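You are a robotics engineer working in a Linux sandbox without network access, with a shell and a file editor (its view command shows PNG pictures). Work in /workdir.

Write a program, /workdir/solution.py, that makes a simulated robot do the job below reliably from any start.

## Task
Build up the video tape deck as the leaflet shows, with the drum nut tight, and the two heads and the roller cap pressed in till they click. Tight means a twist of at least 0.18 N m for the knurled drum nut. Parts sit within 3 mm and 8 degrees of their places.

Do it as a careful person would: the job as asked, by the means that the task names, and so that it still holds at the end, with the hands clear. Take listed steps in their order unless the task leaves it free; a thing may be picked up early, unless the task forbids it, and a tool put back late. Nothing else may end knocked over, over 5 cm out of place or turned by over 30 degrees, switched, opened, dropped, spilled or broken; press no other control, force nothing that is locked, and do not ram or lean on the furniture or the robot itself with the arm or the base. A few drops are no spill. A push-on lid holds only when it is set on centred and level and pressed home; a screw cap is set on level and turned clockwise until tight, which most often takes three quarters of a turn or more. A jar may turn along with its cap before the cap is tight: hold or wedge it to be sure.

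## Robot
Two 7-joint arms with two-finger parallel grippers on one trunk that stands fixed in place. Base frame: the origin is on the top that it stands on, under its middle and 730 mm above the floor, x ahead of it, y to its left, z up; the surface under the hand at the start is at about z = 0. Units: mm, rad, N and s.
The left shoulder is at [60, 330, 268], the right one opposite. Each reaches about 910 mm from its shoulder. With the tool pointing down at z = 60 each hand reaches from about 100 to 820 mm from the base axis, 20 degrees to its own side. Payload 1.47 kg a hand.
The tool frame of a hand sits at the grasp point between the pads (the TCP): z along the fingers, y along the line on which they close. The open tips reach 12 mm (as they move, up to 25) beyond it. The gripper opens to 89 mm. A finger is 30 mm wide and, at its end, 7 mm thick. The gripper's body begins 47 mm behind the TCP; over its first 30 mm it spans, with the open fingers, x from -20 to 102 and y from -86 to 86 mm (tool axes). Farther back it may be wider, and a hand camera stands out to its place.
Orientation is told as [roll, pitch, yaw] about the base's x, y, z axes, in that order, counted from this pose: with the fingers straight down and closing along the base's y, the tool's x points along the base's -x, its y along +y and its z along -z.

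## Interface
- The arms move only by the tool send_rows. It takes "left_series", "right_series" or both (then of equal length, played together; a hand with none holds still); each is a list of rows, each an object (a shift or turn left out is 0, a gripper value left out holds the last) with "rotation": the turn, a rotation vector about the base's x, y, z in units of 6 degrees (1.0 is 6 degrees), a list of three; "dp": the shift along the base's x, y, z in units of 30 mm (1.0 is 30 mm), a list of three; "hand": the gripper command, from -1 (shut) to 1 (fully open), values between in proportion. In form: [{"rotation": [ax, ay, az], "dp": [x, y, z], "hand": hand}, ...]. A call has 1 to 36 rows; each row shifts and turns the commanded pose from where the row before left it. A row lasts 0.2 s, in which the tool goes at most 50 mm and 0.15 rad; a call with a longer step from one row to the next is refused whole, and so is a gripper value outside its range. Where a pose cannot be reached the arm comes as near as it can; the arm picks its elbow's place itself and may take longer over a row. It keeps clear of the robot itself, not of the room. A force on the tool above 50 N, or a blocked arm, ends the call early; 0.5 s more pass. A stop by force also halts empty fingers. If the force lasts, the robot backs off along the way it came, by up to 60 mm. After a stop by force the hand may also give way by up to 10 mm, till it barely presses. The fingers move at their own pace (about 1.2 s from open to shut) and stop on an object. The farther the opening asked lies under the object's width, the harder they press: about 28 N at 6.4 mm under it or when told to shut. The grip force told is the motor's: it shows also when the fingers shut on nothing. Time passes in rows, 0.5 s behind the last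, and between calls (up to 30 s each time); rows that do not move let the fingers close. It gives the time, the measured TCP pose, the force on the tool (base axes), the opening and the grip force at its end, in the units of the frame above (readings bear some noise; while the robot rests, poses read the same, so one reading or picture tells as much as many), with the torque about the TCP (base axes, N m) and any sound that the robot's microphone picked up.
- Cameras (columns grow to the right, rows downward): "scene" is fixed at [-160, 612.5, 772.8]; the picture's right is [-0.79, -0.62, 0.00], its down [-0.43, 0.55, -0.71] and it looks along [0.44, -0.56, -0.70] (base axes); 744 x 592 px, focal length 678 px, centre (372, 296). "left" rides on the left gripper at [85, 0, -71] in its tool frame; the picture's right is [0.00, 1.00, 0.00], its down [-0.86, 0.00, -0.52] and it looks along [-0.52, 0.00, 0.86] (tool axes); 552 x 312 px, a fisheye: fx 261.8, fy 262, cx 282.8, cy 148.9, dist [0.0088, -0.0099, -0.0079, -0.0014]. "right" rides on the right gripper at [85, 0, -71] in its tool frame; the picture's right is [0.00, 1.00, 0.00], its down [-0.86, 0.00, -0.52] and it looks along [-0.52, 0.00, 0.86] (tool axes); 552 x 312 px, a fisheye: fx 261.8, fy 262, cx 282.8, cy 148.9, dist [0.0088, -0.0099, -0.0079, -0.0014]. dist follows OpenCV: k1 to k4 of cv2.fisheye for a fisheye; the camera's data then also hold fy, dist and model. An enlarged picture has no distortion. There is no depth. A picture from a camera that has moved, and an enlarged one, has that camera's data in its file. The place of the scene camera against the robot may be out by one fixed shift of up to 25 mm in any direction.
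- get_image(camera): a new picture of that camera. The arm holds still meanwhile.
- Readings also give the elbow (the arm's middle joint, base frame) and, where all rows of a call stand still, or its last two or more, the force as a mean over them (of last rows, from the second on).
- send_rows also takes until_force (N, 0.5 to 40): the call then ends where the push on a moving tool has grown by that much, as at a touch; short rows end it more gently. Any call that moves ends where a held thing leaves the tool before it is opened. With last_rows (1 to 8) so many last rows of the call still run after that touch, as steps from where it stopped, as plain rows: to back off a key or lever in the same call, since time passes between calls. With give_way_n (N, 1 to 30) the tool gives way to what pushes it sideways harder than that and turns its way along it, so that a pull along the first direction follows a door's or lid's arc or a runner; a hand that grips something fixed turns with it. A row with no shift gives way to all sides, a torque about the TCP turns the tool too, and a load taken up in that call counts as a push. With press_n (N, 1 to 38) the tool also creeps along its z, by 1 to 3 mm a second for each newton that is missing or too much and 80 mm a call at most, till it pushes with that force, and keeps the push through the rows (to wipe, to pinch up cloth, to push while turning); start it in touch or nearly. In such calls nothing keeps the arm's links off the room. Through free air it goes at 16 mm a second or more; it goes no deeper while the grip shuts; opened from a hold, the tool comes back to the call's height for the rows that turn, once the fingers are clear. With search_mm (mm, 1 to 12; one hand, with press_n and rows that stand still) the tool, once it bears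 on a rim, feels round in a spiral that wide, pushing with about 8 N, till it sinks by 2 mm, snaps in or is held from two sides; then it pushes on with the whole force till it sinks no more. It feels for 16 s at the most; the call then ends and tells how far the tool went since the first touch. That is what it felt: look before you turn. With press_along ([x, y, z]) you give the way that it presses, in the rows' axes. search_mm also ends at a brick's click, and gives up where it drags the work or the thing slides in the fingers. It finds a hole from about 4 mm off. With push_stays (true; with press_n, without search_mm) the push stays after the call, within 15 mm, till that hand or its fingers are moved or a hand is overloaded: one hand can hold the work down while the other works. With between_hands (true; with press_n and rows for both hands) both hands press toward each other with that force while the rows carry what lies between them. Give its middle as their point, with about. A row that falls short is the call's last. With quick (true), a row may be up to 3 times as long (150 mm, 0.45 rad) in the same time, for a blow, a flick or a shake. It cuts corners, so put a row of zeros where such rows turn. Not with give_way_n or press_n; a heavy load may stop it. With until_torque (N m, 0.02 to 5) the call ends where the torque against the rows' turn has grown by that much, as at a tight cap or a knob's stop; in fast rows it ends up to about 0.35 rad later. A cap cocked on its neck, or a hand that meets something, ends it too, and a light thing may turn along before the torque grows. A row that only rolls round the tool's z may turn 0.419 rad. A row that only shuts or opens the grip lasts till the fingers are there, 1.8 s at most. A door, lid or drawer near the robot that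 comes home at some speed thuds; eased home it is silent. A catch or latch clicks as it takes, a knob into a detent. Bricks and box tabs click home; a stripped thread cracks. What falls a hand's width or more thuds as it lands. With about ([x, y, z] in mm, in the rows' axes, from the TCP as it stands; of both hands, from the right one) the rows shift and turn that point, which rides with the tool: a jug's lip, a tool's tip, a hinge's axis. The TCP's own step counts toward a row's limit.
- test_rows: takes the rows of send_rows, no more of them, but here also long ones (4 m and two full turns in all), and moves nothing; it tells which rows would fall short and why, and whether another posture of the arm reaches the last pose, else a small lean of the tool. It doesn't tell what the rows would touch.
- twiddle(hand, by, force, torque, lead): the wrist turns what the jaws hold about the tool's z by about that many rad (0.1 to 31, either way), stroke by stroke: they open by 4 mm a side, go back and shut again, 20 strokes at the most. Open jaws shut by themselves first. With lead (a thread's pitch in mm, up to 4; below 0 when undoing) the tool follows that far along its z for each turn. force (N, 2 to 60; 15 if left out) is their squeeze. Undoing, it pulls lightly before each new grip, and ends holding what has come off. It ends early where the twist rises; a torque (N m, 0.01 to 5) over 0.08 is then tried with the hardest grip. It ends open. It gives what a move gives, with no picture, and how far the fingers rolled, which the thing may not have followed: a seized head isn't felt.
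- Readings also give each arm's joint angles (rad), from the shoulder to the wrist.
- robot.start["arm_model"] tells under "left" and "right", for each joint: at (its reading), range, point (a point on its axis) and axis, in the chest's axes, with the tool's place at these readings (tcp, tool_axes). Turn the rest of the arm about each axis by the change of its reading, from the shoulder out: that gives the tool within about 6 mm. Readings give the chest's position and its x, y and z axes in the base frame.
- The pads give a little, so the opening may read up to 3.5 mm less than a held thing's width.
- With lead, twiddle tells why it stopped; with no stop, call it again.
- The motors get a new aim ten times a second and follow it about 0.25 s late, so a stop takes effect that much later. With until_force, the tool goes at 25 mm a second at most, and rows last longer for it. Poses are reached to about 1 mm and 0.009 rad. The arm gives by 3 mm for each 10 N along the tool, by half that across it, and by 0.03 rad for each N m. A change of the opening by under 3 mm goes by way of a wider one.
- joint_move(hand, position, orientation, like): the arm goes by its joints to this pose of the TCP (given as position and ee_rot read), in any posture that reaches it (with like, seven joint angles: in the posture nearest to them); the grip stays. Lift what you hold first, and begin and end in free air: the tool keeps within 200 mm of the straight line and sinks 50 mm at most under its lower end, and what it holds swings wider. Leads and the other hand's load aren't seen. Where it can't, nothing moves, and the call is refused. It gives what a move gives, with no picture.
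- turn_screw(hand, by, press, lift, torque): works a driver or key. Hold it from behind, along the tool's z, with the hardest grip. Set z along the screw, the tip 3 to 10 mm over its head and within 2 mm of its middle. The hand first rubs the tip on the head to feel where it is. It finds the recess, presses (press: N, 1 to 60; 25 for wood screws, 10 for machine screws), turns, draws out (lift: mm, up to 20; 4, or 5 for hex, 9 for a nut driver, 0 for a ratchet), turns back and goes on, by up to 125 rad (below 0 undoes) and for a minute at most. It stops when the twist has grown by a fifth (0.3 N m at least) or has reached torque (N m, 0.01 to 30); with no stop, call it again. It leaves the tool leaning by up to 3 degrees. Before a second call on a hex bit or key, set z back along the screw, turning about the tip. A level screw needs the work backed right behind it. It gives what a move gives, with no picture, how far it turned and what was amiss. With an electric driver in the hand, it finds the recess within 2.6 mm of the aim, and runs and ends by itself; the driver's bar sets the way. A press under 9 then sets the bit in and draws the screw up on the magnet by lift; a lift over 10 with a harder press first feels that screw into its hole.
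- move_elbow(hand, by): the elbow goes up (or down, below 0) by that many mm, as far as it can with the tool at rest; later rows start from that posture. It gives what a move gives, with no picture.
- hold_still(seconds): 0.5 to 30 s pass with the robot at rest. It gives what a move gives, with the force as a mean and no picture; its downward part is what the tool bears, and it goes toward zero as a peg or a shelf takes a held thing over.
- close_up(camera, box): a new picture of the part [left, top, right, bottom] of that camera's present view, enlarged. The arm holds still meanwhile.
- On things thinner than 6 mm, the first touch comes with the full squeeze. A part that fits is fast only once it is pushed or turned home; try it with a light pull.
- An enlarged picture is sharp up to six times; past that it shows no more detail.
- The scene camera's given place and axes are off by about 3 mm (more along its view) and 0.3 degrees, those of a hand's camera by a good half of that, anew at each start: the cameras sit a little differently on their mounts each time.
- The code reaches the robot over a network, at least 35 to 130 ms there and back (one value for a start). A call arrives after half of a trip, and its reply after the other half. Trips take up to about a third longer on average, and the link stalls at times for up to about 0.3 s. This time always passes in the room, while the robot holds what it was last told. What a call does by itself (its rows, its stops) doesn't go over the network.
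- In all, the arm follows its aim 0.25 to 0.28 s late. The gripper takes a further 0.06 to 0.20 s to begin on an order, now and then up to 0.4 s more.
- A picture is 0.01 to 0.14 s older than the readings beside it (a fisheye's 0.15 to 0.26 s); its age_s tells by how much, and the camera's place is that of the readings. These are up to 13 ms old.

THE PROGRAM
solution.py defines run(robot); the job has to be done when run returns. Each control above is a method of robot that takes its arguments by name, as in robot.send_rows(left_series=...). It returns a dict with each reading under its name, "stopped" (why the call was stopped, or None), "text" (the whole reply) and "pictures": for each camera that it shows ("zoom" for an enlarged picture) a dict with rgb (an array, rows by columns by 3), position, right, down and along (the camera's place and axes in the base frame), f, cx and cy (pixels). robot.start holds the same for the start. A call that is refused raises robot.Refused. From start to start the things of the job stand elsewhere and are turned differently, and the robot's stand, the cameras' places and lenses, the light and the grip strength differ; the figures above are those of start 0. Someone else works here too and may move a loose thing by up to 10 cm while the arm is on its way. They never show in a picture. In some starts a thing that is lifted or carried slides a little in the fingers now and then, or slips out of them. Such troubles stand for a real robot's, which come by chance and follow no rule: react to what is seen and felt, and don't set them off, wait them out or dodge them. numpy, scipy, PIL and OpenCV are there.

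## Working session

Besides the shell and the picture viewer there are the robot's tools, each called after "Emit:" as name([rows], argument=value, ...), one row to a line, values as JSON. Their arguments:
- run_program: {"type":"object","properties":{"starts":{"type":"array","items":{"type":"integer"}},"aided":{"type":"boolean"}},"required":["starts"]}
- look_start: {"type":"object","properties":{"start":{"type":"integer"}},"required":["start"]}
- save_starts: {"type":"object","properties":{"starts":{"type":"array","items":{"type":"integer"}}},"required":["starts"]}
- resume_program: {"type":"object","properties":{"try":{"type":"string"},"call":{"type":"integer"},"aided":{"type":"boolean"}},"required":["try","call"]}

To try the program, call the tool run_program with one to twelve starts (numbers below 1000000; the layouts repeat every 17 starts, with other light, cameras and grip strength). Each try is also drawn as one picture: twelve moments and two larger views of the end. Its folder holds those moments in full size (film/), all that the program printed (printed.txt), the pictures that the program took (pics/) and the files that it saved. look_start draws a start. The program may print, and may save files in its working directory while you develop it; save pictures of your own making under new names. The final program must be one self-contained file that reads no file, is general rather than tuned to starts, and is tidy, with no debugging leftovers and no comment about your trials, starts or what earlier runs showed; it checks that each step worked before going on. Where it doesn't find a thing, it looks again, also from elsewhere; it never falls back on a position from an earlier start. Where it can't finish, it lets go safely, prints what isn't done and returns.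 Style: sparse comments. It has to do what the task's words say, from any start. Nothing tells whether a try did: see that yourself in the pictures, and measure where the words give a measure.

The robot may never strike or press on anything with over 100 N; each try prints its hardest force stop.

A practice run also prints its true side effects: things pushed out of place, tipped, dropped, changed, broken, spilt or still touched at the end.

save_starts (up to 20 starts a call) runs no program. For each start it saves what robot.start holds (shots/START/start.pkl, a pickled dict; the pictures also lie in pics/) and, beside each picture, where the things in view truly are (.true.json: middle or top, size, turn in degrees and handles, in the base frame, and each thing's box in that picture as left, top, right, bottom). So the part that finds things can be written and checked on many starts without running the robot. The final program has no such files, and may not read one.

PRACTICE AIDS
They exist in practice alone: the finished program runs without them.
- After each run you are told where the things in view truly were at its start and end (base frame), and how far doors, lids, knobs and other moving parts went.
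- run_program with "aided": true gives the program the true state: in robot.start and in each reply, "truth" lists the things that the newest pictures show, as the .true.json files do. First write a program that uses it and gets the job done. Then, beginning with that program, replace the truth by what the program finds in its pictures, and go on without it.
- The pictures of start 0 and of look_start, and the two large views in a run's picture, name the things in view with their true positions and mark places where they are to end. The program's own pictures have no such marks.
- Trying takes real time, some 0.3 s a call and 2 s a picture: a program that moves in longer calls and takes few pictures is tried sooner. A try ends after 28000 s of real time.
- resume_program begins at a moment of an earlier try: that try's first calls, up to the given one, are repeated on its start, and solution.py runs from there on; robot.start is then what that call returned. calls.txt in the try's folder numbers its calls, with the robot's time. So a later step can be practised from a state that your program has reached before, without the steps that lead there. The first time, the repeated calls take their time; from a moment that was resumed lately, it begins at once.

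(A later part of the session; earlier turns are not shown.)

```bash
cd /workdir; cat src/j_job.py
```

```text
# ---------------------------------------------------------------- the job

NUDGES = (0, 0), (0, 0), (.8, 0), (-.8, 0), (0, .7), (0, -.7), (1.6, 0), (-1.6, 0)
NUT_PITCH, NUT_TORQUES = 1.25, (.27, .22, .2)
FALLBACKS = {'seat': ['seat', 'seat', 'stand'], 'turn': ['turn', 'seat', 'stand'], 'stand': ['stand', 'move'],
             'lay': ['lay', 'move'], 'move': ['move']}


class Job(Cell):
    """Takes the parts to the deck one by one."""

    def __init__(self, robot):
        super().__init__(robot)
        self.errands = []

    def build(self):
        self.draw_in()
        for _ in range(3):
            for part in self.parts:
                if not part.fitted:
                    self.fit_part(part)
            if self.check_deck():
                return

    def fit_part(self, part):
        for _ in range(16):
            self.play = 1.
            try:
                if self.holding():
                    self.run_errand(part)
                else:
                    self.pick(part)
                if part.fitted:
                    return
            except (Trouble, self.robot.Refused) as trouble:
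                print(f'{part.name}: {trouble}')
                self.back_off()
        raise DeadEnd(f'the {part.name} could not be fitted')

    def run_errand(self, part):
        errand = self.errands.pop(0) if self.errands else 'back'
        if errand == 'seat':
            self.place(part)
        elif errand != 'turn':
            self.set_down(part, errand)
        elif self.screw(part, NUT_STROKES[-1]):
            self.leave(part, self.hand.width + 10, True)
        else:
            self.hand.rise()

    def finish(self):
        """Puts down what is still held, and takes the hands clear."""
        for step in (self.put_back, self.put_straight_down, self.park_both):
            try:
                step()
            except (Trouble, self.robot.Refused) as trouble:
                print(trouble)
                self.back_off()

    def put_back(self):
        if self.holding():
            self.set_down(self.hand.part, 'back')

    def put_straight_down(self):
        hand = self.hand
        if self.holding():
            hand.glide(shifted(hand.aim, -UP * hand.aim[2, 3]), 5, until_force=3)
            self.let_go(hand.width + 10)
            hand.rise()

    def holding(self):
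        hand = self.hand
        if hand.part and abs(hand.width + 1.5 - hand.hold.width) > 4.5:
            hand.part.lose(hand.tool[:3, 3])
            hand.part = None
        return hand.part is not None

    def check_grip(self):
        if not self.holding():
            raise Trouble('it is not between the fingers')

    def back_off(self):
        """Gets the hand back into free air after a mishap, with its part if that comes along easily."""
        hand = self.hand
        self.command('hold_still', seconds=1.5)
        for attempt in range(3):
            if not self.holding() and hand.read('finger_force') > 5:
                hand.grip(min(hand.width + 10, 89))
            try:
                return hand.rise()
            except Trouble:
                if self.holding() and attempt:
                    self.let_go(hand.width + 10)

    def let_go(self, opening):
        hand = self.hand
        hand.part.T, hand.part = hand.tool @ hand.held, None
        hand.grip(opening)

    def find(self, part):
        """Finds the loose part and gives close pictures of it."""
        for attempt in range(-1, 19):
            if part.T is None and attempt >= 0:
                self.search(part, attempt)
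            for hand in self.hands_for(part.middle()) if part.T is not None else ():
                try:
                    self.use(hand)
                    views = self.inspect(part)
                except Trouble:
                    continue
                if views:
                    return views
                break
            else:
                part.T = None
        raise DeadEnd(f'the {part.name} is not found')

    def find_on_post(self, part):
        """Gives a picture of the part if it has stayed on its post or in its socket after a mishap."""
        if part.offered:
            view = self.view_seat(part)
            error = self.seat_error(part, view)
            if error is not None:
                part.T = shifted(self.room.deck @ part.seat, UP * max(error, 0))
                return [view]
        part.offered = False

    def pick(self, part):
        """Takes the part up with the hand and hold that serve best."""
        views = self.find_on_post(part) or self.find(part)
        if self.on_seat(part):
            return self.confirm(part, False)
        cost, choice = self.choose_grip(part)
        if cost > 28 + 6 * part.moves:
            self.play = .25
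            cost, choice = self.choose_grip(part)
        if not choice:
            raise Trouble('there is no way to grip it')
        errand, hand, plan = choice
        self.errands = list(FALLBACKS[errand])
        self.use(hand)
        self.take(part, views, *plan)
        if errand != 'turn':
            hand.rise()
            self.check_grip()
            part.offered = False

    def choose_grip(self, part):
        hands = self.hands_for(part.middle())
        choices = [(cost + 1.5 * k, errand, hand) for errand, cost in errands(part) for k, hand in enumerate(hands)]
        best = np.inf, None
        for extra, errand, hand in sorted(choices, key=lambda choice: choice[0]):
            if best[0] > extra + 6:
                cost, *plan = plan_grip(self, self.use(hand), part, errand)
                best = min(best, (cost + extra, (errand, hand, plan)), key=lambda choice: choice[0])
        return best

    def on_seat(self, part):
        off = part.middle() - part.middle(self.room.deck @ part.seat)
        return not part.screws and np.hypot(*off[:2]) < 2 and off[2] < 4 and min(lean(part.T), np.pi - lean(part.T)) < .1

    def take(self, part, views, reach, options):
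        hand, hold = self.hand, reach.hold
        hand.grip(hold.width + WIDE)
        part.failed_grips.append((hand, reach.grips[min(options, key=lambda option: option[0])[1]]))
        k = hand.travel(options)
        part.T, part.failed_grips[-1] = reach.poses[k], (hand, reach.grips[k])
        if reach.openings[k] < hold.width + WIDE:
            hand.grip(reach.openings[k])
        hand.creep(before(part.T @ hold.T, hold))
        view = hand.look(part.middle(), 3 * part.bulk + 30)
        flat = laid_flat(part, part.T, self.room)[1] < .01
        slack = [1, 1, .05, .001, .001, .001 if part.round else .03] if flat else [1, 1, 1, .03, .03, .03]
        if support(part.shape, fit(part.shape, part.T, [view], slack), [view]) < .55 * support(part.shape, part.T, views):
            raise Trouble('it is no longer where it was')
        part.T = fit(part.shape, part.T, views + [view], slack, (.8, .6, .45, .3, .3))
        hand.settle(before(part.T @ hold.T, hold), 1)
        part.handled = True
        hand.creep(part.T @ hold.T)
        hand.grip(0)
        if abs(hand.width + 1.5 - hold.width) > 4.5:
            raise Trouble('the fingers did not get hold of it')
        off = apply(inverse(hand.tool), part.middle()) - part.middle(inverse(hold.T))
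        hand.part, hand.hold, hand.held = part, hold, shifted(inverse(hold.T), off * [1, 0, 1])
        part.not_at, part.failed_grips = [], part.failed_grips[:-1]

    def carry(self, part, goals, costs, sweeps=(0.,)):
        """Brings the held part over one of these poses; gives its number, the opening to let go with, and the sweep."""
        hand, solids = self.hand, self.obstacles(part)
        hold = Hold(part, inverse(hand.held), hand.hold.width, 0, 0)
        choices = []
        for extra, sweep in enumerate(sweeps if len(goals) else ()):
            reach = Reach(hand, part, hold, goals, costs, solids, sweep, 6)
            options = reach.options(True, hand.toll())
            if options:
                choices.append((with_toll(options, hand.toll())[0][0] + 4 * extra, reach, options))
        if not choices:
            raise Trouble('there is no way to put it down as it is held')
        _, reach, options = min(choices, key=lambda choice: choice[0])
        k = hand.travel(options)
        self.check_grip()
        return k, reach.openings[k], reach.sweep

    def see_held(self, view):
        """Corrects the part's pose in the hand, as it may have slid down along the pads; tells whether it is seen."""
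        hand = self.hand
        part, tool = hand.part, hand.tool
        across = tool[:3, 1]
        ahead = unit(np.cross(across, UP))
        axes = np.c_[ahead, across, np.cross(ahead, across)]
        poses = [fit(part.shape, shifted(tool @ hand.held, -slide * axes[:, 2]), [view], [.15, .05, 2, .002, .015, .002],
                     (1.5, 1.1, .8, .6, .45, .3, .3), axes) for slide in range(0, 15, 2)]
        shares = [support(part.shape, T, [view]) * (.8 if k else 1) for k, T in enumerate(poses)]
        log('   held', rel(hand.held, inverse(tool) @ poses[0], 1), [rel(hand.held, inverse(tool) @ poses[1 + np.argmax(shares[1:])], 1)], np.array(shares))  # DEV
        seen = max(shares) > .35 * part.crisp
        if seen:
            hand.held = inverse(tool) @ poses[np.argmax(shares)]
        view.covers.append((part.shape, tool @ hand.held))
        return seen

    def see_deck(self, view):
        """Corrects the deck's pose, and tells whether the picture bears it out."""
        room = self.room
        stayed = fit_flat(room.assembly, room.deck, [view], (1.5, 1.1, .8, .6, .45, .3, .3), .6)
        moved = fit_flat(room.assembly, room.deck, [view])
        (share, count), (moved_share, _) = (edge_support(room.assembly, T, view) for T in (stayed, moved))
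        log('   deck', rel(room.deck, stayed), '%.2f %d' % (share, count), rel(room.deck, moved), '%.2f' % moved_share)  # DEV
        if count < 40:
            return True
        if max(share, moved_share) < .36:
            return False
        room.deck = moved if moved_share > share + .06 else stayed
        return True

    def sight(self, part):
        """Looks at the held part and the deck under it."""
        hand = self.hand
        view = hand.look((apply(hand.tool @ hand.held, [0, 0, 0]) + apply(self.room.deck, part.seat[:3, 3])) / 2,
                         170 if self.height(part) < part.entry + 10 else 220)
        self.check_grip()
        if not self.see_held(view):
            raise Trouble('it is not seen in the hand')
        return self.see_deck(view)

    def place(self, part):
        for _ in range(3):
            k, opening, sweep = self.carry(part, *goals_for(self, part, 'seat'), NUT_STROKES if part.screws else (0.,))
            if self.sight(part):
                break
            self.find_deck()
        else:
            raise Trouble('the deck is not seen under it')
        part.offered = True
        self.leave(part, opening, self.thread(part, part.spins[k], sweep))

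    def leave(self, part, opening, felt_home):
        self.let_go(opening)
        self.hand.rise()
        self.confirm(part, felt_home)

    def height(self, part):
        """How far the held part is above its seat."""
        return (self.hand.tool @ self.hand.held)[2, 3] - part.seat[2, 3]

    def thread(self, part, spin, sweep):
        """Lowers the held part onto its post or into its socket and takes it home; tells whether that was felt."""
        hand = self.hand

        def over(height):
            return shifted(self.room.deck @ part.seat @ spin @ inverse(hand.held), UP * height)

        for aside in NUDGES:
            hand.creep(over(part.entry + 6))
            if not self.sight(part):
                raise Trouble('the deck is no longer seen under it')
            along = unit(np.cross(hand.tool[:3, 1], UP))
            hand.settle(shifted(over(part.entry + 3), aside[0] * along + aside[1] * np.cross(UP, along)))
            hand.press(3, 8 + int(part.entry / 3))
            log('   in', aside, 'height %.1f of %.1f' % (self.height(part), part.entry), hand.tool[:2, 3] - over(0)[:2, 3])  # DEV
            self.check_grip()
            if part.screws:
                if self.screw(part, sweep):
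                    return True
            elif self.height(part) < part.entry - 1.2:
                home = self.push_home(part)
                if home or self.height(part) < part.entry * .6:
                    return home
            hand.glide(shifted(hand.aim, 3 * UP))
        raise Trouble('it does not go on')

    def push_home(self, part):
        for force in (6, 10, 14, 18) if part.clicks else (4, 7, 7):
            clicked = self.hand.press(force)
            log('   push', force, 'height %.1f' % self.height(part), clicked)  # DEV
            if clicked if part.clicks else self.height(part) < 1.2:
                return True
        return False

    def screw(self, part, sweep):
        """Runs the nut down, stroke by stroke, and tightens it; gives False if a light pull finds it off its thread."""
        hand = self.hand
        first, start = self.height(part), hand.aim[:3, :3]
        centre = apply(self.room.deck, part.seat[:3, 3]) - start @ hand.held[:3, 3]

        def grip_anew(height):
            hand.grip(hand.hold.width + 8)
            hand.glide(pose(centre + UP * height, start), sweep=.14)
            hand.settle(pose(centre + UP * height, start), .7)
            hand.grip(0)
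            self.check_grip()

        for stroke in range(int(10 * 2 * np.pi / sweep)):
            height = max(first - stroke * sweep / (2 * np.pi) * NUT_PITCH, 0)
            if stroke:
                grip_anew(height)
            lower = pose(centre + UP * max(height - sweep / (2 * np.pi) * NUT_PITCH, 0), start)
            stopped = hand.glide(rolled(lower, -sweep), sweep=.07, until_torque=.1)
            if not stroke and not hand.glide(shifted(hand.aim, 8 * UP), 1, until_force=6):
                return False
            if stopped and height < 2.5:
                log('   stop at stroke', stroke, 'height', height)  # DEV
                for torque in NUT_TORQUES:
                    grip_anew(height)
                    stopped = hand.glide(rolled(hand.aim, -min(sweep, 1.2)), sweep=.035, until_torque=torque)
                    log('   tighten', torque, stopped, wrap(heading(hand.tool) - heading(pose(R=start))))  # DEV
                    if stopped:
                        return True
        raise Trouble('it does not come tight')

    def seat_error(self, part, view):
        """How far above its seat the picture shows the part, or None if it doesn't show it there."""
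        seat = self.room.deck @ part.seat
        poses = [fit(part.shape, shifted(seat, UP * z), [view], [.3, .3, 5, .02, .02, .03]) for z in np.arange(0, part.entry + 1, 3.5)]
        shares = [np.divide(*evidence(part, T, view))[0] for T in poses]
        edges = [support(part.shape, T, [view]) / part.crisp for T in poses]
        k = np.argmax((np.maximum(shares, 0) + .3) * edges)
        log('   seat', rel(seat, poses[k]), 'share %.2f edges %.2f' % (shares[k], edges[k]))  # DEV
        return poses[k][2, 3] - seat[2, 3] if edges[k] > (.55 if shares[k] > .3 else .8) else None

    def view_seat(self, part):
        choices = [(230, a * DEG, 58 * DEG, 0) for a in range(0, 360, 20)]
        view = self.view(part.middle(self.room.deck @ part.seat), 170, choices, self.obstacles(part))
        self.see_deck(view)
        return view

    def confirm(self, part, felt_home):
        """Checks that the part is on its seat; unless it was felt to go home, the fingertips press it there."""
        hand, middle = self.hand, part.middle(self.room.deck @ part.seat)
        for _ in range(3):
            error = self.seat_error(part, hand.look(middle, 140))
            if error is None:
                error = self.seat_error(part, self.view_seat(part))
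            if error is None:
                raise Trouble('it is not seen on its seat')
            if felt_home and error < 5:
                return self.set_fitted(part, True)
            if part.screws:
                break
            felt_home = self.press_on(part, max(error, 0) + 2)
        raise Trouble('it does not sit home')

    def set_fitted(self, part, fitted):
        part.fitted, part.T = fitted, self.room.deck @ part.seat
        self.room.assembly = deck_shape(True, [p for p in self.parts if p.fitted])

    def press_on(self, part, height):
        """Presses on the part's top with the fingertips, astride its post if that stands out; tells whether it is home."""
        hand = self.hand
        hand.grip(12 * (part.entry > part.height))
        top = apply(self.room.deck @ part.seat, [0, 0, part.height + height + tip_reach(0)])
        touches = np.array([pose(top, rot_z(heading(self.room.deck) + a * DEG) @ DOWN) for a in range(0, 360, 30)])
        solids, balls = self.obstacles(part), hand.balls()
        costs = np.maximum(5 - hand_gap(solids, balls, touches), 0)
        paths = np.array([[raised(T, balls), T] for T in touches])
        k = hand.travel(hand.options(paths, costs, solids, balls[balls[:, 3] > 12], hand.toll()))
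        hand.creep(shifted(touches[k], 4 * UP))
        hand.press(3, 8)
        clicked = any(hand.press(force) for force in ((10, 16, 22) if part.clicks else (6, 10)))
        home = clicked or hand.tool[2, 3] < top[2] - height + .5
        log('   pressed', clicked, hand.tool[2, 3] - top[2] + height)  # DEV
        hand.glide(shifted(hand.aim, 15 * UP))
        hand.grip(60)
        hand.rise()
        return home

    def check_deck(self):
        """Looks over the built deck; a part that doesn't show on its seat counts as not fitted."""
        room, views = self.room, []
        for azimuth in (0, 120, 240):
            choices = [(290, (azimuth + a) * DEG, e * DEG, abs(a) / 30 + (e - 66) / 12) for a in range(-60, 61, 30) for e in (66, 78, 90)]
            views.append(self.view(apply(room.deck, [0, 0, PLATE + 15]), 300, choices))
        room.deck = fit_flat(room.assembly, room.deck, views)
        for part in self.parts:
            for view in views:
                view.covers = view.covers[:1] + self.things(part)
            T = fit(part.shape, room.deck @ part.seat, views, [.3, .3, .5, .01, .01, .02], (1, .7, .5, .4))
            log('   final', part.name, '%.2f' % (support(part.shape, T, views) / part.crisp))  # DEV
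            if support(part.shape, T, views) < .4 * part.crisp and part.name != 'lower drum':
                self.set_fitted(part, self.seat_error(part, self.view_seat(part)) is not None)
        return all(part.fitted for part in self.parts)

    def set_down(self, part, errand):
        """Puts the held part on a free place, to be gripped anew."""
        hand = self.hand
        goals, costs = goals_for(self, part, errand)
        k, opening, _ = self.carry(part, goals, costs)
        self.see_held(hand.look(part.middle(hand.tool @ hand.held), 3 * part.bulk + 30))
        goal = goals[k] @ inverse(hand.held)
        hand.glide(shifted(goal, 4 * UP), 5, .04, until_force=4)
        if np.linalg.norm((hand.tool - goal)[:3, 3]) > 14:
            raise Trouble('something is in its way')
        hand.press(2, 5)
        hand.glide(shifted(hand.aim, .3 * UP))
        self.let_go(opening)
        part.moves += 1
        hand.creep(before(hand.aim, hand.hold))
        hand.rise()


def run(robot):
    job = Job(robot)
    try:
        job.build()
    except (DeadEnd, Trouble, robot.Refused) as trouble:
        print(trouble)
    job.finish()
    missing = [part.name for part in job.parts if not part.fitted]
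    print('not done: ' + ', '.join(missing) if missing else 'the deck is built')
```

```bash
cd /workdir; cat src/g_find.py src/h_cell.py
```

```text
# ---------------------------------------------------------------- finding the parts

def resting_turns(part, detail):
    """Ways in which a part may be turned as it rests: roughly (0), finely (1), or with the rare ones too (2)."""
    def ring(tilt, count, spin=0., span=2 * np.pi):
        return [rot_z(a) @ rot_y(tilt * DEG) @ rot_z(spin) for a in np.arange(count) * span / count]

    if part.round:
        turns = [np.eye(3)] + (ring(14, 8) + ring(28, 14) + ring(43, 18) if detail else ring(25, 7) + ring(45, 7))
        if part.two_ended:
            return turns + ring(90, 12, span=np.pi) + (ring(68, 20) if detail else [])
        if detail == 2:
            turns += [R for tilt in range(60, 170, 15) for R in ring(tilt, int(22 * np.sin(tilt * DEG)))]
        return turns + ring(90, 12) + ring(180, 1)
    turns = ring(0, 12, span=np.pi)
    for spin in (0, np.pi / 2):
        turns += ring(90, 24, spin) if detail else ring(90, 8, spin, np.pi)
        turns += [R for tilt in (22, 45, 68, 112, 150) for R in ring(tilt, 20, spin)] if detail == 2 else []
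    return turns + ring(180, 12, span=np.pi) if detail else turns


def likely(part, T):
    """Parts seldom rest upside down, and flat ones seldom on their rims."""
    tall = part.height > 1.8 * part.radius
    return 1. if lean(T) < (100 if tall else 55) * DEG or part.two_ended else .97 if not part.round else .75


def evidence(part, T, view, shifts=np.zeros((1, 3))):
    """What the picture's colours and edges say for the part at T, moved by each shift, and the most they could say."""
    shape, middle = part.shape, part.middle(T)
    eye, centre = apply(inverse(T), view.eye), view.project(middle)
    moves = view.project(middle + shifts) - centre
    step = part.bulk / 10
    pixels = centre + np.mgrid[-11:12, -11:12].reshape(2, -1).T * step / view.pixel_size(middle)
    reach, piece = shape.cast(eye, view.rays(pixels) @ T[:3, :3])
    colours = np.where(np.isfinite(reach), shape.colours[piece], '')
    score, most = np.zeros(len(shifts)), 0.
    for colour in set(colours) & set(COLOURS):
        at = pixels[colours == colour, None]
        score += .3 * step ** 2 * sample(view.odds(colour), at + moves).sum(0)
        most += .3 * step ** 2 * (.7 * sample(view.clear(), at) + .3).sum()
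    points, tangents = shape.edges(eye)
    at = view.project(apply(T, points))
    along = view.project(apply(T, points + tangents)) - at
    length = np.linalg.norm(along, axis=1) * view.pixel_size(middle) * shape.gap
    x, y = unit(along).T
    grain = sample(view.grain(), at[:, None] + moves)
    score += (length * (y * y - x * x)) @ grain[..., 0] - (length * 2 * x * y) @ grain[..., 1]
    return score, most + length @ (.7 * sample(view.clear(), at[:, None])[:, 0] + .3)


def guesses(part, views, near, reach, room, detail):
    """(score, share of the best possible, pose) for each way that the part may rest near a point, best first."""
    steps = np.arange(-reach, reach + .1, 1.2)
    shifts = np.stack(np.meshgrid(steps, steps, [0.]), -1).reshape(-1, 3)
    found = []
    for R in resting_turns(part, detail):
        for z in room.levels(near, reach + part.radius):
            T = part.resting(np.r_[near[:2], z], R)
            score, most = (sum(column) for column in zip(*[evidence(part, T, view, shifts) for view in views]))
            best = score.max() * likely(part, T)
            found.append((best, best / most, shifted(T, shifts[score.argmax()])))
    return sorted(found, key=lambda guess: -guess[0])


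def spots(part, views, free, count=8):
    """Points on the table where the part's colours gather in a blob."""
    colours = set(part.shape.colours) & set(COLOURS)
    sigma, amount = part.radius / CELL * .6, 0
    for view in views:
        paint = free * plan([view], lambda v: np.max([v.likeness(c) for c in colours], 0) * (1 - v.ground()), part.height * .7 + 4)
        near, wide = (cv2.GaussianBlur(paint, (0, 0), s) for s in (sigma, 3 * sigma))
        reach = int(3.2 * sigma) + 1
        around = np.max([np.roll(near, np.round(step[:2]).astype(int), (0, 1)) for step in circle(reach, 10)], 0)
        amount = np.maximum(amount, near - wide / 2 - around / 2)
    peaks = np.argwhere((amount == ndimage.maximum_filter(amount, 2 * int(2 * sigma) + 5)) & (amount > .03) & free)
    return [np.array([PLAN_X[i, j], PLAN_Y[i, j], part.height / 2])
            for i, j in sorted(peaks, key=lambda peak: -amount[tuple(peak)])[:count]]


def stands_free(part, T, view, room):
    """How much of what shows round the part is table, board or deck, as it is for a real one."""
    ring = view.project(part.middle(T) + circle(part.bulk + 8, 24))[None]
    bare = sample(view.ground(), ring)
    if PLATE in room.levels(part.middle(T), part.bulk + 8):
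        bare = np.maximum(bare, sample(view.likeness('plate'), ring))
    shown = sample(view.clear(), ring)
    return (bare * shown + .25 * (1 - shown)).mean()


def sightings(part, views, room, free):
    """(worth, share, pose) of whatever looks like the part in the views."""
    found = []
    for point in part.not_at[-4:]:
        free = free & ~near_on_plan(point, 12)
    for point in spots(part, views, free):
        clearness = [sample(view.clear(), view.project(point + circle(part.radius, 8))[None]).mean()
                     + .5 * unit(view.eye - point)[2] for view in views]
        view = views[np.argmax(clearness)]
        score, share, T = guesses(part, [view], point, 9, room, 0)[0]
        if share > .2:
            share *= min(stands_free(part, T, view, room) / .7, 1) ** 2
            found.append((score * share, share, T))
    return found


def share_out(parts, views, room, free):
    """Gives each part the pose of a sighting of its own, or None, so that together they explain the views best."""
    places, doubtful = [], parts
    for _ in range(2):
        seen = [(part, *sighting) for part in {p.name: p for p in doubtful}.values() for sighting in sightings(part, views, room, free)]
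        for part, worth, share, T in sorted(seen, key=lambda sighting: -sighting[1]):
            place = next((p for p in places if np.linalg.norm((p[0] - part.middle(T))[:2]) < .6 * (p[1] + part.radius)), None)
            if place is None:
                place = part.middle(T), part.radius, {}
                places.append(place)
            if worth > place[2].get(part.name, (0,))[0]:
                place[2][part.name] = worth, share, T
        table = [[place[2].get(part.name, (0, 0, None)) for place in places] + [(0, 0, None)] * len(parts) for part in parts]
        _, chosen = linear_sum_assignment([[entry[0] for entry in row] for row in table], maximize=True)
        doubtful = []
        for part, row, k in zip(parts, table, chosen):
            _, share, part.T = row[k]
            if share < .5:
                doubtful.append(part)
            else:
                free = free & ~near_on_plan(part.middle(), part.radius + 4)


def near_on_plan(point, reach):
    return np.hypot(PLAN_X - point[0], PLAN_Y - point[1]) < reach


def laid_flat(part, T, room):
    """The nearest pose in which the part lies flat on what is under it, and the angle between the two."""
    ends = np.vstack([np.eye(3), -np.eye(3)])
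    up = unit(T[2, :3] * [1, 1, 0]) if part.round and abs(T[2, 2]) < .7 else ends[(ends @ T[2, :3]).argmax()]
    under = np.r_[part.middle(T)[:2], room.levels(part.middle(T), 0)[-1]]
    return part.resting(under, align(T[:3, :3] @ up, UP) @ T[:3, :3]), np.arccos(min(up @ T[2, :3], 1))


def pin_down(part, views, near, reach, room, detail):
    """The part's pose near a point, the share of the evidence for it, and the share of its edges seen."""
    found = []
    for _, _, T in guesses(part, views, near, reach, room, detail)[:6]:
        T = fit(part.shape, T, views, [3, 3, 1.5, .15, .15, .15], (2, 1.5, 1.1, .8, .6, .45, .3))
        flat, tilt = laid_flat(part, T, room)
        on_edge = len(room.levels(part.middle(T), part.radius * .9)) > 1
        poses = [(T, .8 if tilt < 6 * DEG or not on_edge else .93)]
        if tilt < 20 * DEG:
            poses.append((fit(part.shape, flat, views, [3, 3, .05, .001, .001, .1], (1.5, 1, .7, .5, .4, .3, .3)), 1))
        for T, prior in poses:
            score, most = (sum(column) for column in zip(*[evidence(part, T, view) for view in views]))
            edges = support(part.shape, T, views)
            found.append((score[0] * likely(part, T) * prior * (edges + .3), T, score[0] / most, edges))
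    return max(found, key=lambda f: f[0])[1:]
# ---------------------------------------------------------------- looking round

class Cell:
    """The robot, and what it knows of the room and the parts."""

    def __init__(self, robot):
        self.robot, self.reading, self.resting = robot, robot.start, False
        self.room, self.parts, self.surveys, self.overview = Room(), parts_in_order(), 0, []
        self.hands = [Hand(self, 'left'), Hand(self, 'right')]
        self.hands[0].other, self.hands[1].other = self.hands[::-1]
        self.hand, self.play = self.hands[1], 1.

    def command(self, name, **arguments):
        self.reading, self.resting = getattr(self.robot, name)(**arguments), name == 'hold_still'
        return self.reading

    def rest(self):
        if not self.resting:
            self.command('hold_still', seconds=.5)

    def park(self, hand):
        if not hand.parked:
            hand.travel(hand.park_options())
            hand.parked = True

    def park_both(self):
        try:
            self.park(self.hand)
        except Trouble:
            self.park(self.hand.other)
            self.park(self.hand)
        self.park(self.hand.other)

    def draw_in(self):
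        """Parks the arms well inside the room at the start; a hand by or beyond the shelf first rises over it."""
        narrow, wide = self.room, Room()
        for hand in self.hands:
            if hand_gap(narrow.solids(), hand.balls(), hand.tool[None]) < 0:
                hand.rise(SHELF_TOP + 10)
            (centres,), radii, _ = hand.arm.balls(hand.q, hand.balls())
            wide.left = max(wide.left, (centres[:, 1] + radii)[centres[:, 2] - radii < SHELF_TOP].max() + 10)
            wide.right = min(wide.right, (centres[:, 1] - radii).min() - 10)
        for hand in self.hands[::-1] * 2:
            if not hand.parked:
                options, self.room = hand.park_options(), wide
                with suppress(Trouble):
                    hand.travel(options)
                    hand.parked = True
                self.room = narrow
        self.room = narrow if self.hand.parked and self.hand.other.parked else wide

    def use(self, hand):
        """Makes this the working hand; the other one gets out of the way."""
        self.park(hand.other)
        self.hand = hand
        return hand

    def hands_for(self, point):
        return sorted(self.hands, key=lambda hand: abs(point[1] - hand.arm.shoulder[1]) - 150 * (hand is self.hand))

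    def things(self, but=None):
        """Shapes and poses of the deck's fittings and of the parts that stand about or are fitted."""
        parts = [(p.shape, self.room.deck @ p.seat if p.fitted else p.T) for p in self.parts if p is not but]
        return [(FITTINGS, self.room.deck)] + [(shape, T) for shape, T in parts if T is not None]

    def obstacles(self, but=None):
        solids = self.room.solids()
        for board in self.room.boards:
            solids.add_box((-110, -150, 0), (110, 150, BOARD_TOP), board)
        solids.add_box((-135, -100, 0), (135, 100, PLATE), self.room.deck)
        for shape, T in self.things(but):
            solids.add_shape(shape, T)
        return solids

    def view(self, target, size, choices, solids=Solids()):
        """A picture of target from the best of these (distance, azimuth, elevation, cost)."""
        self.hand.travel(self.hand.view_options(target, min(size, 380 if size > 200 else 60), choices, solids))
        return self.hand.look(target, size)

    def tiles(self, points):
        """Wide pictures from above these points, as far as the working hand gets there."""
        choices = [(distance, a * DEG, elevation * DEG, cost) for a in range(0, 360, 90)
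                   for distance, elevation, cost in ((400, 90, 0), (420, 78, .4), (450, 66, 1.2))]
        views = []
        for x, y in points:
            try:
                views.append(self.view(np.array([x, y, 10.]), 380, choices))
            except Trouble:
                continue
        if not views:
            raise Trouble('the hand gets to no place to look from')
        return views

    def survey(self):
        """Looks over the whole table, each time from other places, for the boards, the deck and the loose parts."""
        shift = circle(35 * min(self.surveys, 1), 5)[2 * self.surveys % 5]
        points = [(170, 350), (170, 110), (470, 110), (470, 350)] + [(640, 340)] * min(self.surveys, 1)
        self.surveys += 1
        seen = {}
        for hand in (self.hand, self.hand.other):
            side = np.sign(self.use(hand).arm.shoulder[1])
            seen[hand] = self.tiles([(x + shift[0], side * y + shift[1]) for x, y in points])
            if not hand.calibrated:
                hand.mat = mat_colour(seen[hand])
            for view in seen[hand]:
                view.mat = hand.mat
        views = sum(seen.values(), [])
        if self.room.deck is None:
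            self.room.measure(views)
        self.room.find_deck(views)
        for hand in (self.hand, self.hand.other):
            if not hand.calibrated:
                self.calibrate(self.use(hand))
                for view in seen[hand]:
                    view.T = view.tool @ CAMERA_ON_TOOL @ hand.mount
        self.room.find_boards(views)
        self.overview = views
        self.find_parts([part for part in self.parts if not part.fitted])

    def find_parts(self, sought):
        """Looks for these parts in the latest wide pictures."""
        room = self.room
        for part in sought:
            part.T = None
        fixed = room.solids(-50, 52)
        for y0, y1 in (room.left - 16, room.left), (room.right, room.right + 14):
            fixed.add_box((-200, y0, 0), (900, y1, 70))
        if not any(part.handled for part in sought):
            fixed.add_box((-135, -100, 0), (135, 100, PLATE), room.deck)
        for view in self.overview:
            view.covers, view.maps = view.covers[:1] + [(fixed, np.eye(4))] + self.things(), {}
        free = (fixed.distance(np.dstack([PLAN_X, PLAN_Y, 0 * PLAN_X + 20])) > 4) & (PLAN_X > room.back)
        for part in self.parts:
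            if part.T is not None and not part.fitted:
                free &= ~near_on_plan(part.middle(), part.radius)
        share_out(sought, self.overview, room, free & (PLAN_Y < room.left - 22) & (PLAN_Y > room.right + 20))

    def search(self, part, attempt):
        """Looks for a part: round where it was lost, then all over the table; in between, for the next best sighting."""
        if attempt < 2 and part.lost_at is not None:
            if attempt == 0:
                self.use(self.hands_for(part.lost_at)[0])
                self.overview = self.tiles(part.lost_at[:2] + circle(45, 2)[:, :2])
            self.find_parts([part])
        elif attempt % 3 == 2 or not self.overview:
            self.survey()
        else:
            self.find_parts([part])

    def find_deck(self):
        """Looks for the deck round the place where it was."""
        self.room.find_deck(self.tiles(self.room.deck[:2, 3] + circle(70, 3)[:, :2]))

    def calibrate(self, hand):
        """Finds how the camera sits on the hand, from pictures of the deck from four sides."""
        for attempt in range(4):
            target, views = apply(self.room.deck, [0, 0, PLATE]), []
            for side in range(20 * attempt, 360, 90):
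                choices = [((side + a) * DEG, e * DEG, abs(a) / 20 + (e - 62) / 10) for a in range(-60, 61, 20) for e in (62, 72, 82, 95)]
                hand.travel(hand.free_options([viewer(target, 270, a, e) for a, e, _ in choices], [c[2] for c in choices]))
                views.append(hand.look(target, 300))
            deck, mount = fit_mount(self.room.assembly, self.room.deck, views)
            if min(support(self.room.assembly, deck, [view]) for view in views) > .42:
                self.room.deck, hand.mount, hand.calibrated = deck, mount, True
                return
            self.find_deck()
        raise Trouble('the camera cannot be matched to the deck')

    def inspect(self, part):
        """Settles a loose part's pose from two close pictures; gives these, or none if the part isn't there."""
        solids, views = self.obstacles(part), []
        point, reach = part.middle(), 12
        for heights in ((230, 88, 0), (260, 76, .6), (300, 64, 1.5)), ((220, 52, 0), (250, 60, .5), (300, 50, .8), (300, 70, 2)):
            choices = [(d, a * DEG, e * DEG, cost + self.view_cost(part, views, a * DEG, e * DEG))
                       for d, e, cost in heights for a in range(0, 360, 20)]
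            views.append(self.view(point, 110, choices, solids))
            views[-1].covers += [(shape, T) for shape, T in self.things(part) if shape is FITTINGS or np.linalg.norm(T[:3, 3] - point) < 150]
            part.T, share, edges = pin_down(part, views, point, reach, self.room, 1)
            if .2 < share < .62 and len(views) > 1:
                part.T, share, edges = pin_down(part, views, point, reach, self.room, 2)
            needed = part.crisp * (.2 + .2 * len(views)) * max(1 - .03 * len(part.not_at), .75)
            if share < .24 + .05 * len(views) or edges < needed or stands_free(part, part.T, views[0], self.room) < .3:
                part.not_at.append(point)
                part.lose(point)
                return []
            point, reach = part.middle(), 6
        return views

    @staticmethod
    def view_cost(part, views, azimuth, elevation):
        """A second picture should come from another side than the first, and show a head's marks."""
        if not views:
            return 0
        back = UP * np.sin(elevation) - np.array([np.cos(azimuth), np.sin(azimuth), 0]) * np.cos(elevation)
        first = unit(views[0].eye - part.middle())
        cost = max(30 - np.arccos(min(back @ first, 1)) / DEG, 0) / 5
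        if not part.round:
            face = part.T[:3, np.ptp(part.shape.blocks[-1], axis=0).argmin()]
            cost += 10 * max(.55 - max(abs(face @ back), abs(face @ first)), 0)
        return cost


def fit_mount(shape, deck, views):
    """The deck's pose and the camera's true seat on its mount, from views of the deck from several sides."""
    mount = np.eye(4)
    slack = np.array([50, 50, .02, 1e-4, 1e-4, 1, 2, 2, 3, .004, .004, .004])
    for reach in (5, 4, 4, 3, 3, 2, 2, 1.5, 1, .7, .5, .4, .3, .3):
        rows, sides = [np.diag(1 / slack)], [-np.r_[np.zeros(6), mount[:3, 3], turn_vector(mount[:3, :3])] / slack]
        for view in views:
            a, b, points = edge_equations(shape, deck, view, view.edges(shape, deck), reach)
            pull = a[:, :3] @ view.T[:3, :3]
            rows.append(np.c_[a, -pull, -np.cross(apply(inverse(view.T), points), pull)])
            sides.append(b)
        a = np.vstack(rows)
        step = np.linalg.solve(a.T @ a, a.T @ np.concatenate(sides))
        deck, mount = level(nudge(deck, step[:6])), mount @ pose(step[6:9], turn(step[9:]))
        for view in views:
            view.T = view.tool @ CAMERA_ON_TOOL @ mount
    return deck, mount
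```

```bash
cd /workdir; cat src/a_head.py src/c_model.py src/f_room.py
```

```text
"""Builds up the video tape deck as its leaflet shows. Lengths in mm, angles in rad."""
from contextlib import suppress
from itertools import product

import cv2
import numpy as np
from scipy import ndimage
from scipy.optimize import linear_sum_assignment
from scipy.spatial.transform import Rotation

UP = np.array([0., 0., 1.])
DOWN = np.diag([-1., 1., -1.])
DEG = np.pi / 180


class Trouble(Exception):
    """A step did not work out."""


class DeadEnd(Exception):
    """The job cannot go on."""


def unit(v):
    v = np.asarray(v, float)
    return v / (np.linalg.norm(v, axis=-1, keepdims=True) + 1e-12)


def wrap(a):
    return (a + np.pi) % (2 * np.pi) - np.pi


def rot_y(a):
    c, s, o = np.cos(a), np.sin(a), np.zeros_like(a, float)
    return np.stack([c, o, s, o, o + 1, o, -s, o, c], -1).reshape(np.shape(a) + (3, 3))


def rot_z(a):
    c, s, o = np.cos(a), np.sin(a), np.zeros_like(a, float)
    return np.stack([c, -s, o, s, c, o, o, o, o + 1], -1).reshape(np.shape(a) + (3, 3))


def turn(vector):
    return Rotation.from_rotvec(vector).as_matrix()


def turn_vector(R):
    return Rotation.from_matrix(R).as_rotvec()


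def align(a, b):
    """The least turn that takes direction a to direction b."""
    axis = np.cross(a, b)
    if np.linalg.norm(axis) < 1e-6:
        axis = np.cross(a, [.6, .8, .01]) * 1e-9
    return turn(axis / np.linalg.norm(axis) * np.arctan2(np.linalg.norm(axis), np.dot(a, b)))


def pose(p=(0, 0, 0), R=np.eye(3)):
    T = np.eye(4)
    T[:3, :3], T[:3, 3] = R, p
    return T


def inverse(T):
    return pose(-T[:3, :3].T @ T[:3, 3], T[:3, :3].T)


def apply(T, points):
    return np.asarray(points, float) @ T[:3, :3].T + T[:3, 3]


def shifted(T, by):
    return pose(T[:3, 3] + by, T[:3, :3])


def heading(T):
    return np.arctan2(T[1, 0], T[0, 0])


def lean(T):
    return np.arccos(np.clip(T[2, 2], -1, 1))


# ---------------------------------------------------------------- the deck and its parts

PLATE = 34.
POSTS = {  # x, y, radius and top of the collar, radius and top of the post
    'drum': (-22, 48, 24, 40, 4, 83), 'left guide': (-74, 22, 7, 39, 2, 60), 'right guide': (30, 14, 7, 39, 2, 60),
    'pinch': (104, 68, 8, 39, 3, 70), 'capstan': (88.4, 62, 5, 38, 1.75, 66), 'large gear': (92, 2, 6, 37, 3, 56),
    'small gear': (92, -44, 6, 37, 3, 56), 'grey reel': (-72, -58, 6, 37, 2.5, 58), 'clutch wheel': (-27, -58, 6, 37, 3, 54),
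    'black reel': (18, -58, 6, 37, 2.5, 58)}
SOCKETS = {'erase': (-108.3, 62, 7.2, 9.2), 'sound': (50, 74, 13.2, 9.2)}
SOCKET_TOP = 43.5


def deck_shape(with_plate, fitted=()):
    rounds = [(x, y, r, PLATE, top, 'brass') for x, y, r, top, _, _ in POSTS.values()]
    rounds += [(x, y, r, foot, top - 1.5, 'steel') for x, y, _, foot, r, top in POSTS.values()]
    blocks = [((-126.2, -30.3, PLATE + .3), (-103.9, 14, PLATE + 1.1), 'green')]
    blocks += [((-130.7, -95.7, PLATE - .8), (130.7, 95.7, PLATE), 'plate')] * with_plate
    for x, y, a, b in SOCKETS.values():
        for s in (-1, 1):
            x0, x1 = sorted((x + s * a, x + s * (a + 2.5)))
            y0, y1 = sorted((y + s * b, y + s * (b + 2.5)))
            blocks += [((x0, y - b - 2.5, PLATE), (x1, y + b + 2.5, SOCKET_TOP), 'black'),
                       ((x - a - 2.5, y0, PLATE), (x + a + 2.5, y1, SOCKET_TOP), 'black')]
    for part in fitted:
        x, y, z = seat = part.seat[:3, 3]
        rounds += [(x, y, r, z + z0, z + z1, 'part') for _, _, r, z0, z1 in part.shape.rounds]
        blocks += [(*(block + seat), 'part') for block in part.shape.blocks[:1]]
    return Shape(rounds, blocks, gap=3)


def turned(body, tops=(), ends=()):
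    """A round part: stacked (radius, z0, z1, colour), rings (radius, z, colour) on top faces and on both ends."""
    height = max(b[2] for b in body)
    rings = list(tops) + [(r, z, colour) for r, colour in ends for z in (0, height)]
    painted = [(r, z, z + .01 * (k + 1), colour) if z else (r, -.01 * (k + 1), 0, colour)
               for k, (r, z, colour) in enumerate(rings)]
    return Shape([(0, 0, *b) for b in list(body) + painted], gap=.9 + body[0][0] / 25)


def head(half, colour, bevel, face, marks):
    """A block with the same marks (half width, z0, z1) on both faces across the axis face."""
    blocks = [((-half[0], -half[1], 0), (*half, 30), colour)]
    for wide, z0, z1 in marks:
        for side in (-1, 1):
            low, high = np.array([-wide, -wide, z0]), np.array([wide, wide, z1])
            low[face], high[face] = side * half[face] + np.array([-.02, .02])
            blocks.append((low, high, 'mark'))
    return Shape(blocks=blocks, gap=1.3, bevel=bevel)


class Part:
    """A part: its shape, where it is gripped (half widths, heights), and its seat and entry height on the deck."""

    def __init__(self, name, shape, half, zone, seat, entry, clicks=False, two_ended=False, screws=False):
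        self.name, self.shape, self.half, self.zone = name, shape, np.ones(2) * half, zone
        self.seat, self.entry = pose(seat), entry - seat[2]
        self.clicks, self.two_ended, self.screws = clicks, two_ended, screws
        self.round = len(shape.rounds) > 0
        self.height = shape.points[:, 2].max()
        self.radius = np.hypot(*shape.points[:, :2].T).max()
        self.bulk = np.hypot(self.radius, self.height / 2)
        self.flip = pose((0, 0, self.height), rot_y(np.pi))
        self.spins = np.array([pose(R=rot_z(a * DEG)) for a in range(0, 360, 15 if self.round else 180)])
        self.crisp = .37 if 'gear' in name else .62  # the share of its edges that a good picture shows
        self.T, self.lost_at = None, None
        self.handled, self.offered, self.fitted = False, False, False
        self.not_at, self.failed_grips, self.moves = [], [], 0

    def lose(self, point):
        self.T, self.lost_at = None, point

    def middle(self, T=None):
        return apply(self.T if T is None else T, [0, 0, self.height / 2])

    def resting(self, point, R):
        """The pose, turned by R, with the middle over point and the lowest edge at its height."""
        return pose([*(point - R[:, 2] * self.height / 2)[:2], point[2] - (self.shape.points @ R[2]).min()], R)


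def parts_in_order():
    """The parts in the order of the leaflet's steps."""
    def on(post, above=0):
        x, y, _, collar, _, top = POSTS[post]
        return (x, y, collar + above), top

    def into(socket):
        return (*SOCKETS[socket][:2], PLATE), SOCKET_TOP

    def wheel(name, disc, hub, rings, hole):
        shape = turned([(disc[0], 0, *disc[1:]), (hub[0], disc[1], *hub[1:])], [(r, disc[1], c) for r, c in rings], [(hole, 'hole')])
        return Part(name, shape, hub[0], (11, hub[1]), *on(name))

    sound = head((13, 9), 'mirror', 1.8, 1, [(2., 13.2, 15.6), (2., 25.2, 27.6)])
    erase = head((7, 9), 'red', 1.3, 0, [(3., 13, 27.4)])
    lower = turned([(28.9, 0, 18, 'steel')], [(20, 18, 'amber'), (8.9, 18, 'steel')], [(4.4, 'hole')])
    upper = turned([(28.9, 0, 16, 'mirror')], [(24, 16, 'green'), (11, 16, 'mirror')], [(4.5, 'hole')])
    nut = turned([(7.5, 0, 4, 'brass'), (13.2, 4, 14, 'brass')], [], [(4.5, 'hole')])
    pinch = turned([(10.8, 0, 22, 'black')], [], [(5.4, 'brass'), (3.5, 'hole')])
    cap = turned([(8, 0, 10.6, 'yellow'), (6.7, 10.6, 12, 'yellow')])
    guide = turned([(7.4, 0, 2.3, 'brass'), (6.5, 2.3, 22.7, 'ivory'), (7.4, 22.7, 25, 'brass')], [], [(3.3, 'hole')])
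    return [
        Part('sound head', sound, (13, 9), (14, 30), *into('sound'), clicks=True),
        Part('erase head', erase, (7, 9), (14, 30), *into('erase'), clicks=True),
        Part('lower drum', lower, 29, (4, 18), *on('drum')),
        Part('head drum', upper, 29, (4, 16), *on('drum', 18)),
        Part('drum nut', nut, 13, (4, 14), *on('drum', 34), screws=True),
        Part('pinch roller', pinch, 11, (6, 22), *on('pinch'), two_ended=True),
        Part('roller cap', cap, 8, (3, 11), *on('pinch', 22), clicks=True),
        Part('guide roller', guide, 7.5, (8, 25), *on('left guide'), two_ended=True),
        Part('guide roller', guide, 7.5, (8, 25), *on('right guide'), two_ended=True),
        wheel('small gear', (16.7, 8, 'blue'), (7.9, 20, 'blue'), [(11, 'blue')], 3.3),
        wheel('large gear', (27.5, 8, 'ivory'), (7.9, 20, 'ivory'), [(22.2, 'ivory')], 3.3),
        wheel('clutch wheel', (19.3, 8.8, 'black'), (7.7, 20, 'orange'), [(15, 'orange')], 3.3),
        wheel('black reel', (24.9, 8.3, 'black'), (8.3, 26, 'black'), [(19.9, 'steel'), (14, 'black')], 2.8),
        wheel('grey reel', (24.9, 8.3, 'grey'), (8.3, 26, 'grey'), [(19.9, 'steel'), (14, 'grey')], 2.8)]


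FITTINGS = deck_shape(False)


# ---------------------------------------------------------------- the room

CELL = 3.
PLAN_X, PLAN_Y = np.meshgrid(np.arange(-120, 800, CELL), np.arange(-620, 620, CELL))
BOARD_TOP, SHELF_TOP = 9., 400.
BOARD = Shape(blocks=[((-110, -150, BOARD_TOP - .8), (110, 150, BOARD_TOP), 'wood')], gap=5)


def mat_colour(views):
    """The mat's colour to this camera; it is the bluest large thing on the table."""
    rgb = np.vstack([cv2.blur(view.rgb, (3, 3))[::4, ::4].reshape(-1, 3) for view in views]).astype(float)
    warmth = np.log((rgb[:, 0] + 8) / (rgb[:, 2] + 8))
    return np.median(rgb[warmth < np.percentile(warmth, 10) + .1], 0)


def plan(views, paint, z):
    """A map of the table at height z: the mean of what paint gives for the views that show each place."""
    points = np.dstack([PLAN_X, PLAN_Y, 0 * PLAN_X + z])
    total, count = 0 * PLAN_X, 0 * PLAN_X
    for view in views:
        pixels = view.project(points)
        total += sample(paint(view) * view.clear(), pixels)
        count += sample(view.clear(), pixels)
    return total / np.maximum(count, 1)


def best_rectangle(values, half, yaws, rim=10):
    """The pose of the rectangle that holds high values and has low ones round it, and their mean inside."""
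    reach = int(np.hypot(*half) / CELL + 2 * rim / CELL)
    x, y = np.mgrid[-reach:reach + 1, -reach:reach + 1][::-1] * CELL
    found = []
    for yaw in yaws:
        out = np.maximum(abs(x * np.cos(yaw) + y * np.sin(yaw)) - half[0], abs(y * np.cos(yaw) - x * np.sin(yaw)) - half[1])
        inside = np.clip(.5 - out / CELL, 0, 1)
        score = cv2.filter2D(values.astype(np.float32), -1, 2 * inside - (out < rim), borderType=cv2.BORDER_CONSTANT)
        at = np.unravel_index(score.argmax(), score.shape)
        found.append((score[at] / inside.sum(), pose((PLAN_X[at], PLAN_Y[at], 0), rot_z(yaw))))
    return max(found, key=lambda f: f[0])


def level(T):
    return pose([*T[:2, 3], 0], rot_z(heading(T)))


def fit_flat(shape, T, views, reaches=(5, 4, 3, 2, 1.5, 1, .7, .5, .4), slack=20):
    return level(fit(shape, T, views, [slack, slack, .01, 1e-4, 1e-4, slack / 150], reaches))


def support(shape, T, views):
    """The share of the shape's edges that these views bear out."""
    shares, counts = np.array([edge_support(shape, T, view) for view in views]).T
    return shares @ counts / max(counts.sum(), 1)


class Room:
    """The walls, the leaflet, the boards and the deck; until they are seen, the room is taken to be narrow."""

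    def __init__(self):
        self.left, self.right, self.back = 450., -490., -100.
        self.leaflet, self.leaflet_half = pose((500, -30, 0)), 300.
        self.boards, self.deck, self.assembly = [], None, deck_shape(True)

    def measure(self, views):
        mat = plan(views, lambda view: 2 * view.likeness('mat') - 1, 0)
        rows = PLAN_Y[(mat > .5).sum(1) > 50, 0]
        if not len(rows) or np.ptp(rows) < 800:
            raise Trouble('the mat is not seen')
        self.right, self.left, self.back = rows.min() - 28, rows.max() + 30, PLAN_X[0, (mat > .5).sum(0) > 30].min()
        paper = plan(views, lambda view: 1 - 2 * view.ground(), 0) * (PLAN_X > 430)
        score, T = best_rectangle(paper, (20, 212), np.arange(-10, 11) * DEG, 16)
        if score > .5:
            y = np.arange(-330, 331, CELL)
            cells = (apply(T, np.c_[0 * y, y, 0 * y])[:, :2] - [PLAN_X[0, 0], PLAN_Y[0, 0]]) / CELL
            bare = y[sample(cv2.blur(paper, (5, 3)), cells[None])[0] < 0]
            self.leaflet = T @ pose((-20, 0, 0))
            self.leaflet_half = max(217, -bare[bare < 0].max(initial=-330), bare[bare > 0].min(initial=330))

    def find_boards(self, views):
        wood = plan(views, lambda view: view.likeness('wood') - view.likeness('mat'), BOARD_TOP)
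        self.boards = []
        for side in (PLAN_Y > 0) & (PLAN_Y < self.left - 30), (PLAN_Y < 0) & (PLAN_Y > self.right + 28):
            score, T = best_rectangle(wood * side, (110, 150), np.arange(0, 180, 2) * DEG)
            if score > .5:
                self.boards.append(fit_flat(BOARD, T, views))

    def find_deck(self, views):
        plate = plan(views, lambda view: .7 * view.likeness('plate') + .3 - 1.3 * view.ground(), PLATE)
        _, T = best_rectangle(plate * (PLAN_X < self.leaflet[0, 3] + 10), (133, 98), np.arange(0, 180, 2) * DEG)
        starts = [T, T @ pose(R=rot_z(np.pi))] + ([] if self.deck is None else [self.deck])
        poses = [fit_flat(self.assembly, T, views) for T in starts]
        shares = [support(self.assembly, T, views) for T in poses]
        if max(shares) < .22:
            raise Trouble('the deck is not seen')
        self.deck = poses[np.argmax(shares)]

    def levels(self, point, reach):
        """The heights of what a thing within reach of this point may rest on."""
        found, covered = [], False
        for T, half, top in [(board, (110, 150), BOARD_TOP) for board in self.boards] + [(self.deck, (131, 96), PLATE)]:
            out = (abs(apply(inverse(T), point)[:2]) - half).max()
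            found += [top] * bool(out < reach)
            covered |= out < -reach
        return sorted(set(found + [0.] * (not covered)))

    def solids(self, floor=0., round_bases=84.):
        """The room and the robot's trunk; the robot keeps its hands well off the bases of its arms."""
        solids, big = Solids(), 2000
        solids.add_box((-big, -big, -100), (big, big, floor))
        solids.add_box((-big, -big, 0), (big, self.right, big))
        solids.add_box((-big, self.left, 0), (big, big, SHELF_TOP))
        solids.add_box((self.leaflet[0, 3] + 205, -big, 0), (big, big, big))
        solids.add_box((-big, -big, 0), (-205, big, big))
        solids.add_box((-70, -35, 0), (92, 35, 115))
        solids.add_box((-300, -40, 0), (25, 40, 1200))
        solids.add_cylinder(0, 0, 55, 60)
        for y in (-330, 330):
            solids.add_cylinder(60, y, 64, 25)
            solids.add_cylinder(60, y, round_bases, 90)
            solids.add_cylinder(60, y, round_bases - 12, 165)
        for front, top in ((-2, 70), (20, 135), (44, 200), (66, 268)):
            solids.add_box((front, -self.leaflet_half, 0), (195, self.leaflet_half, top), self.leaflet)
        return solids
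```

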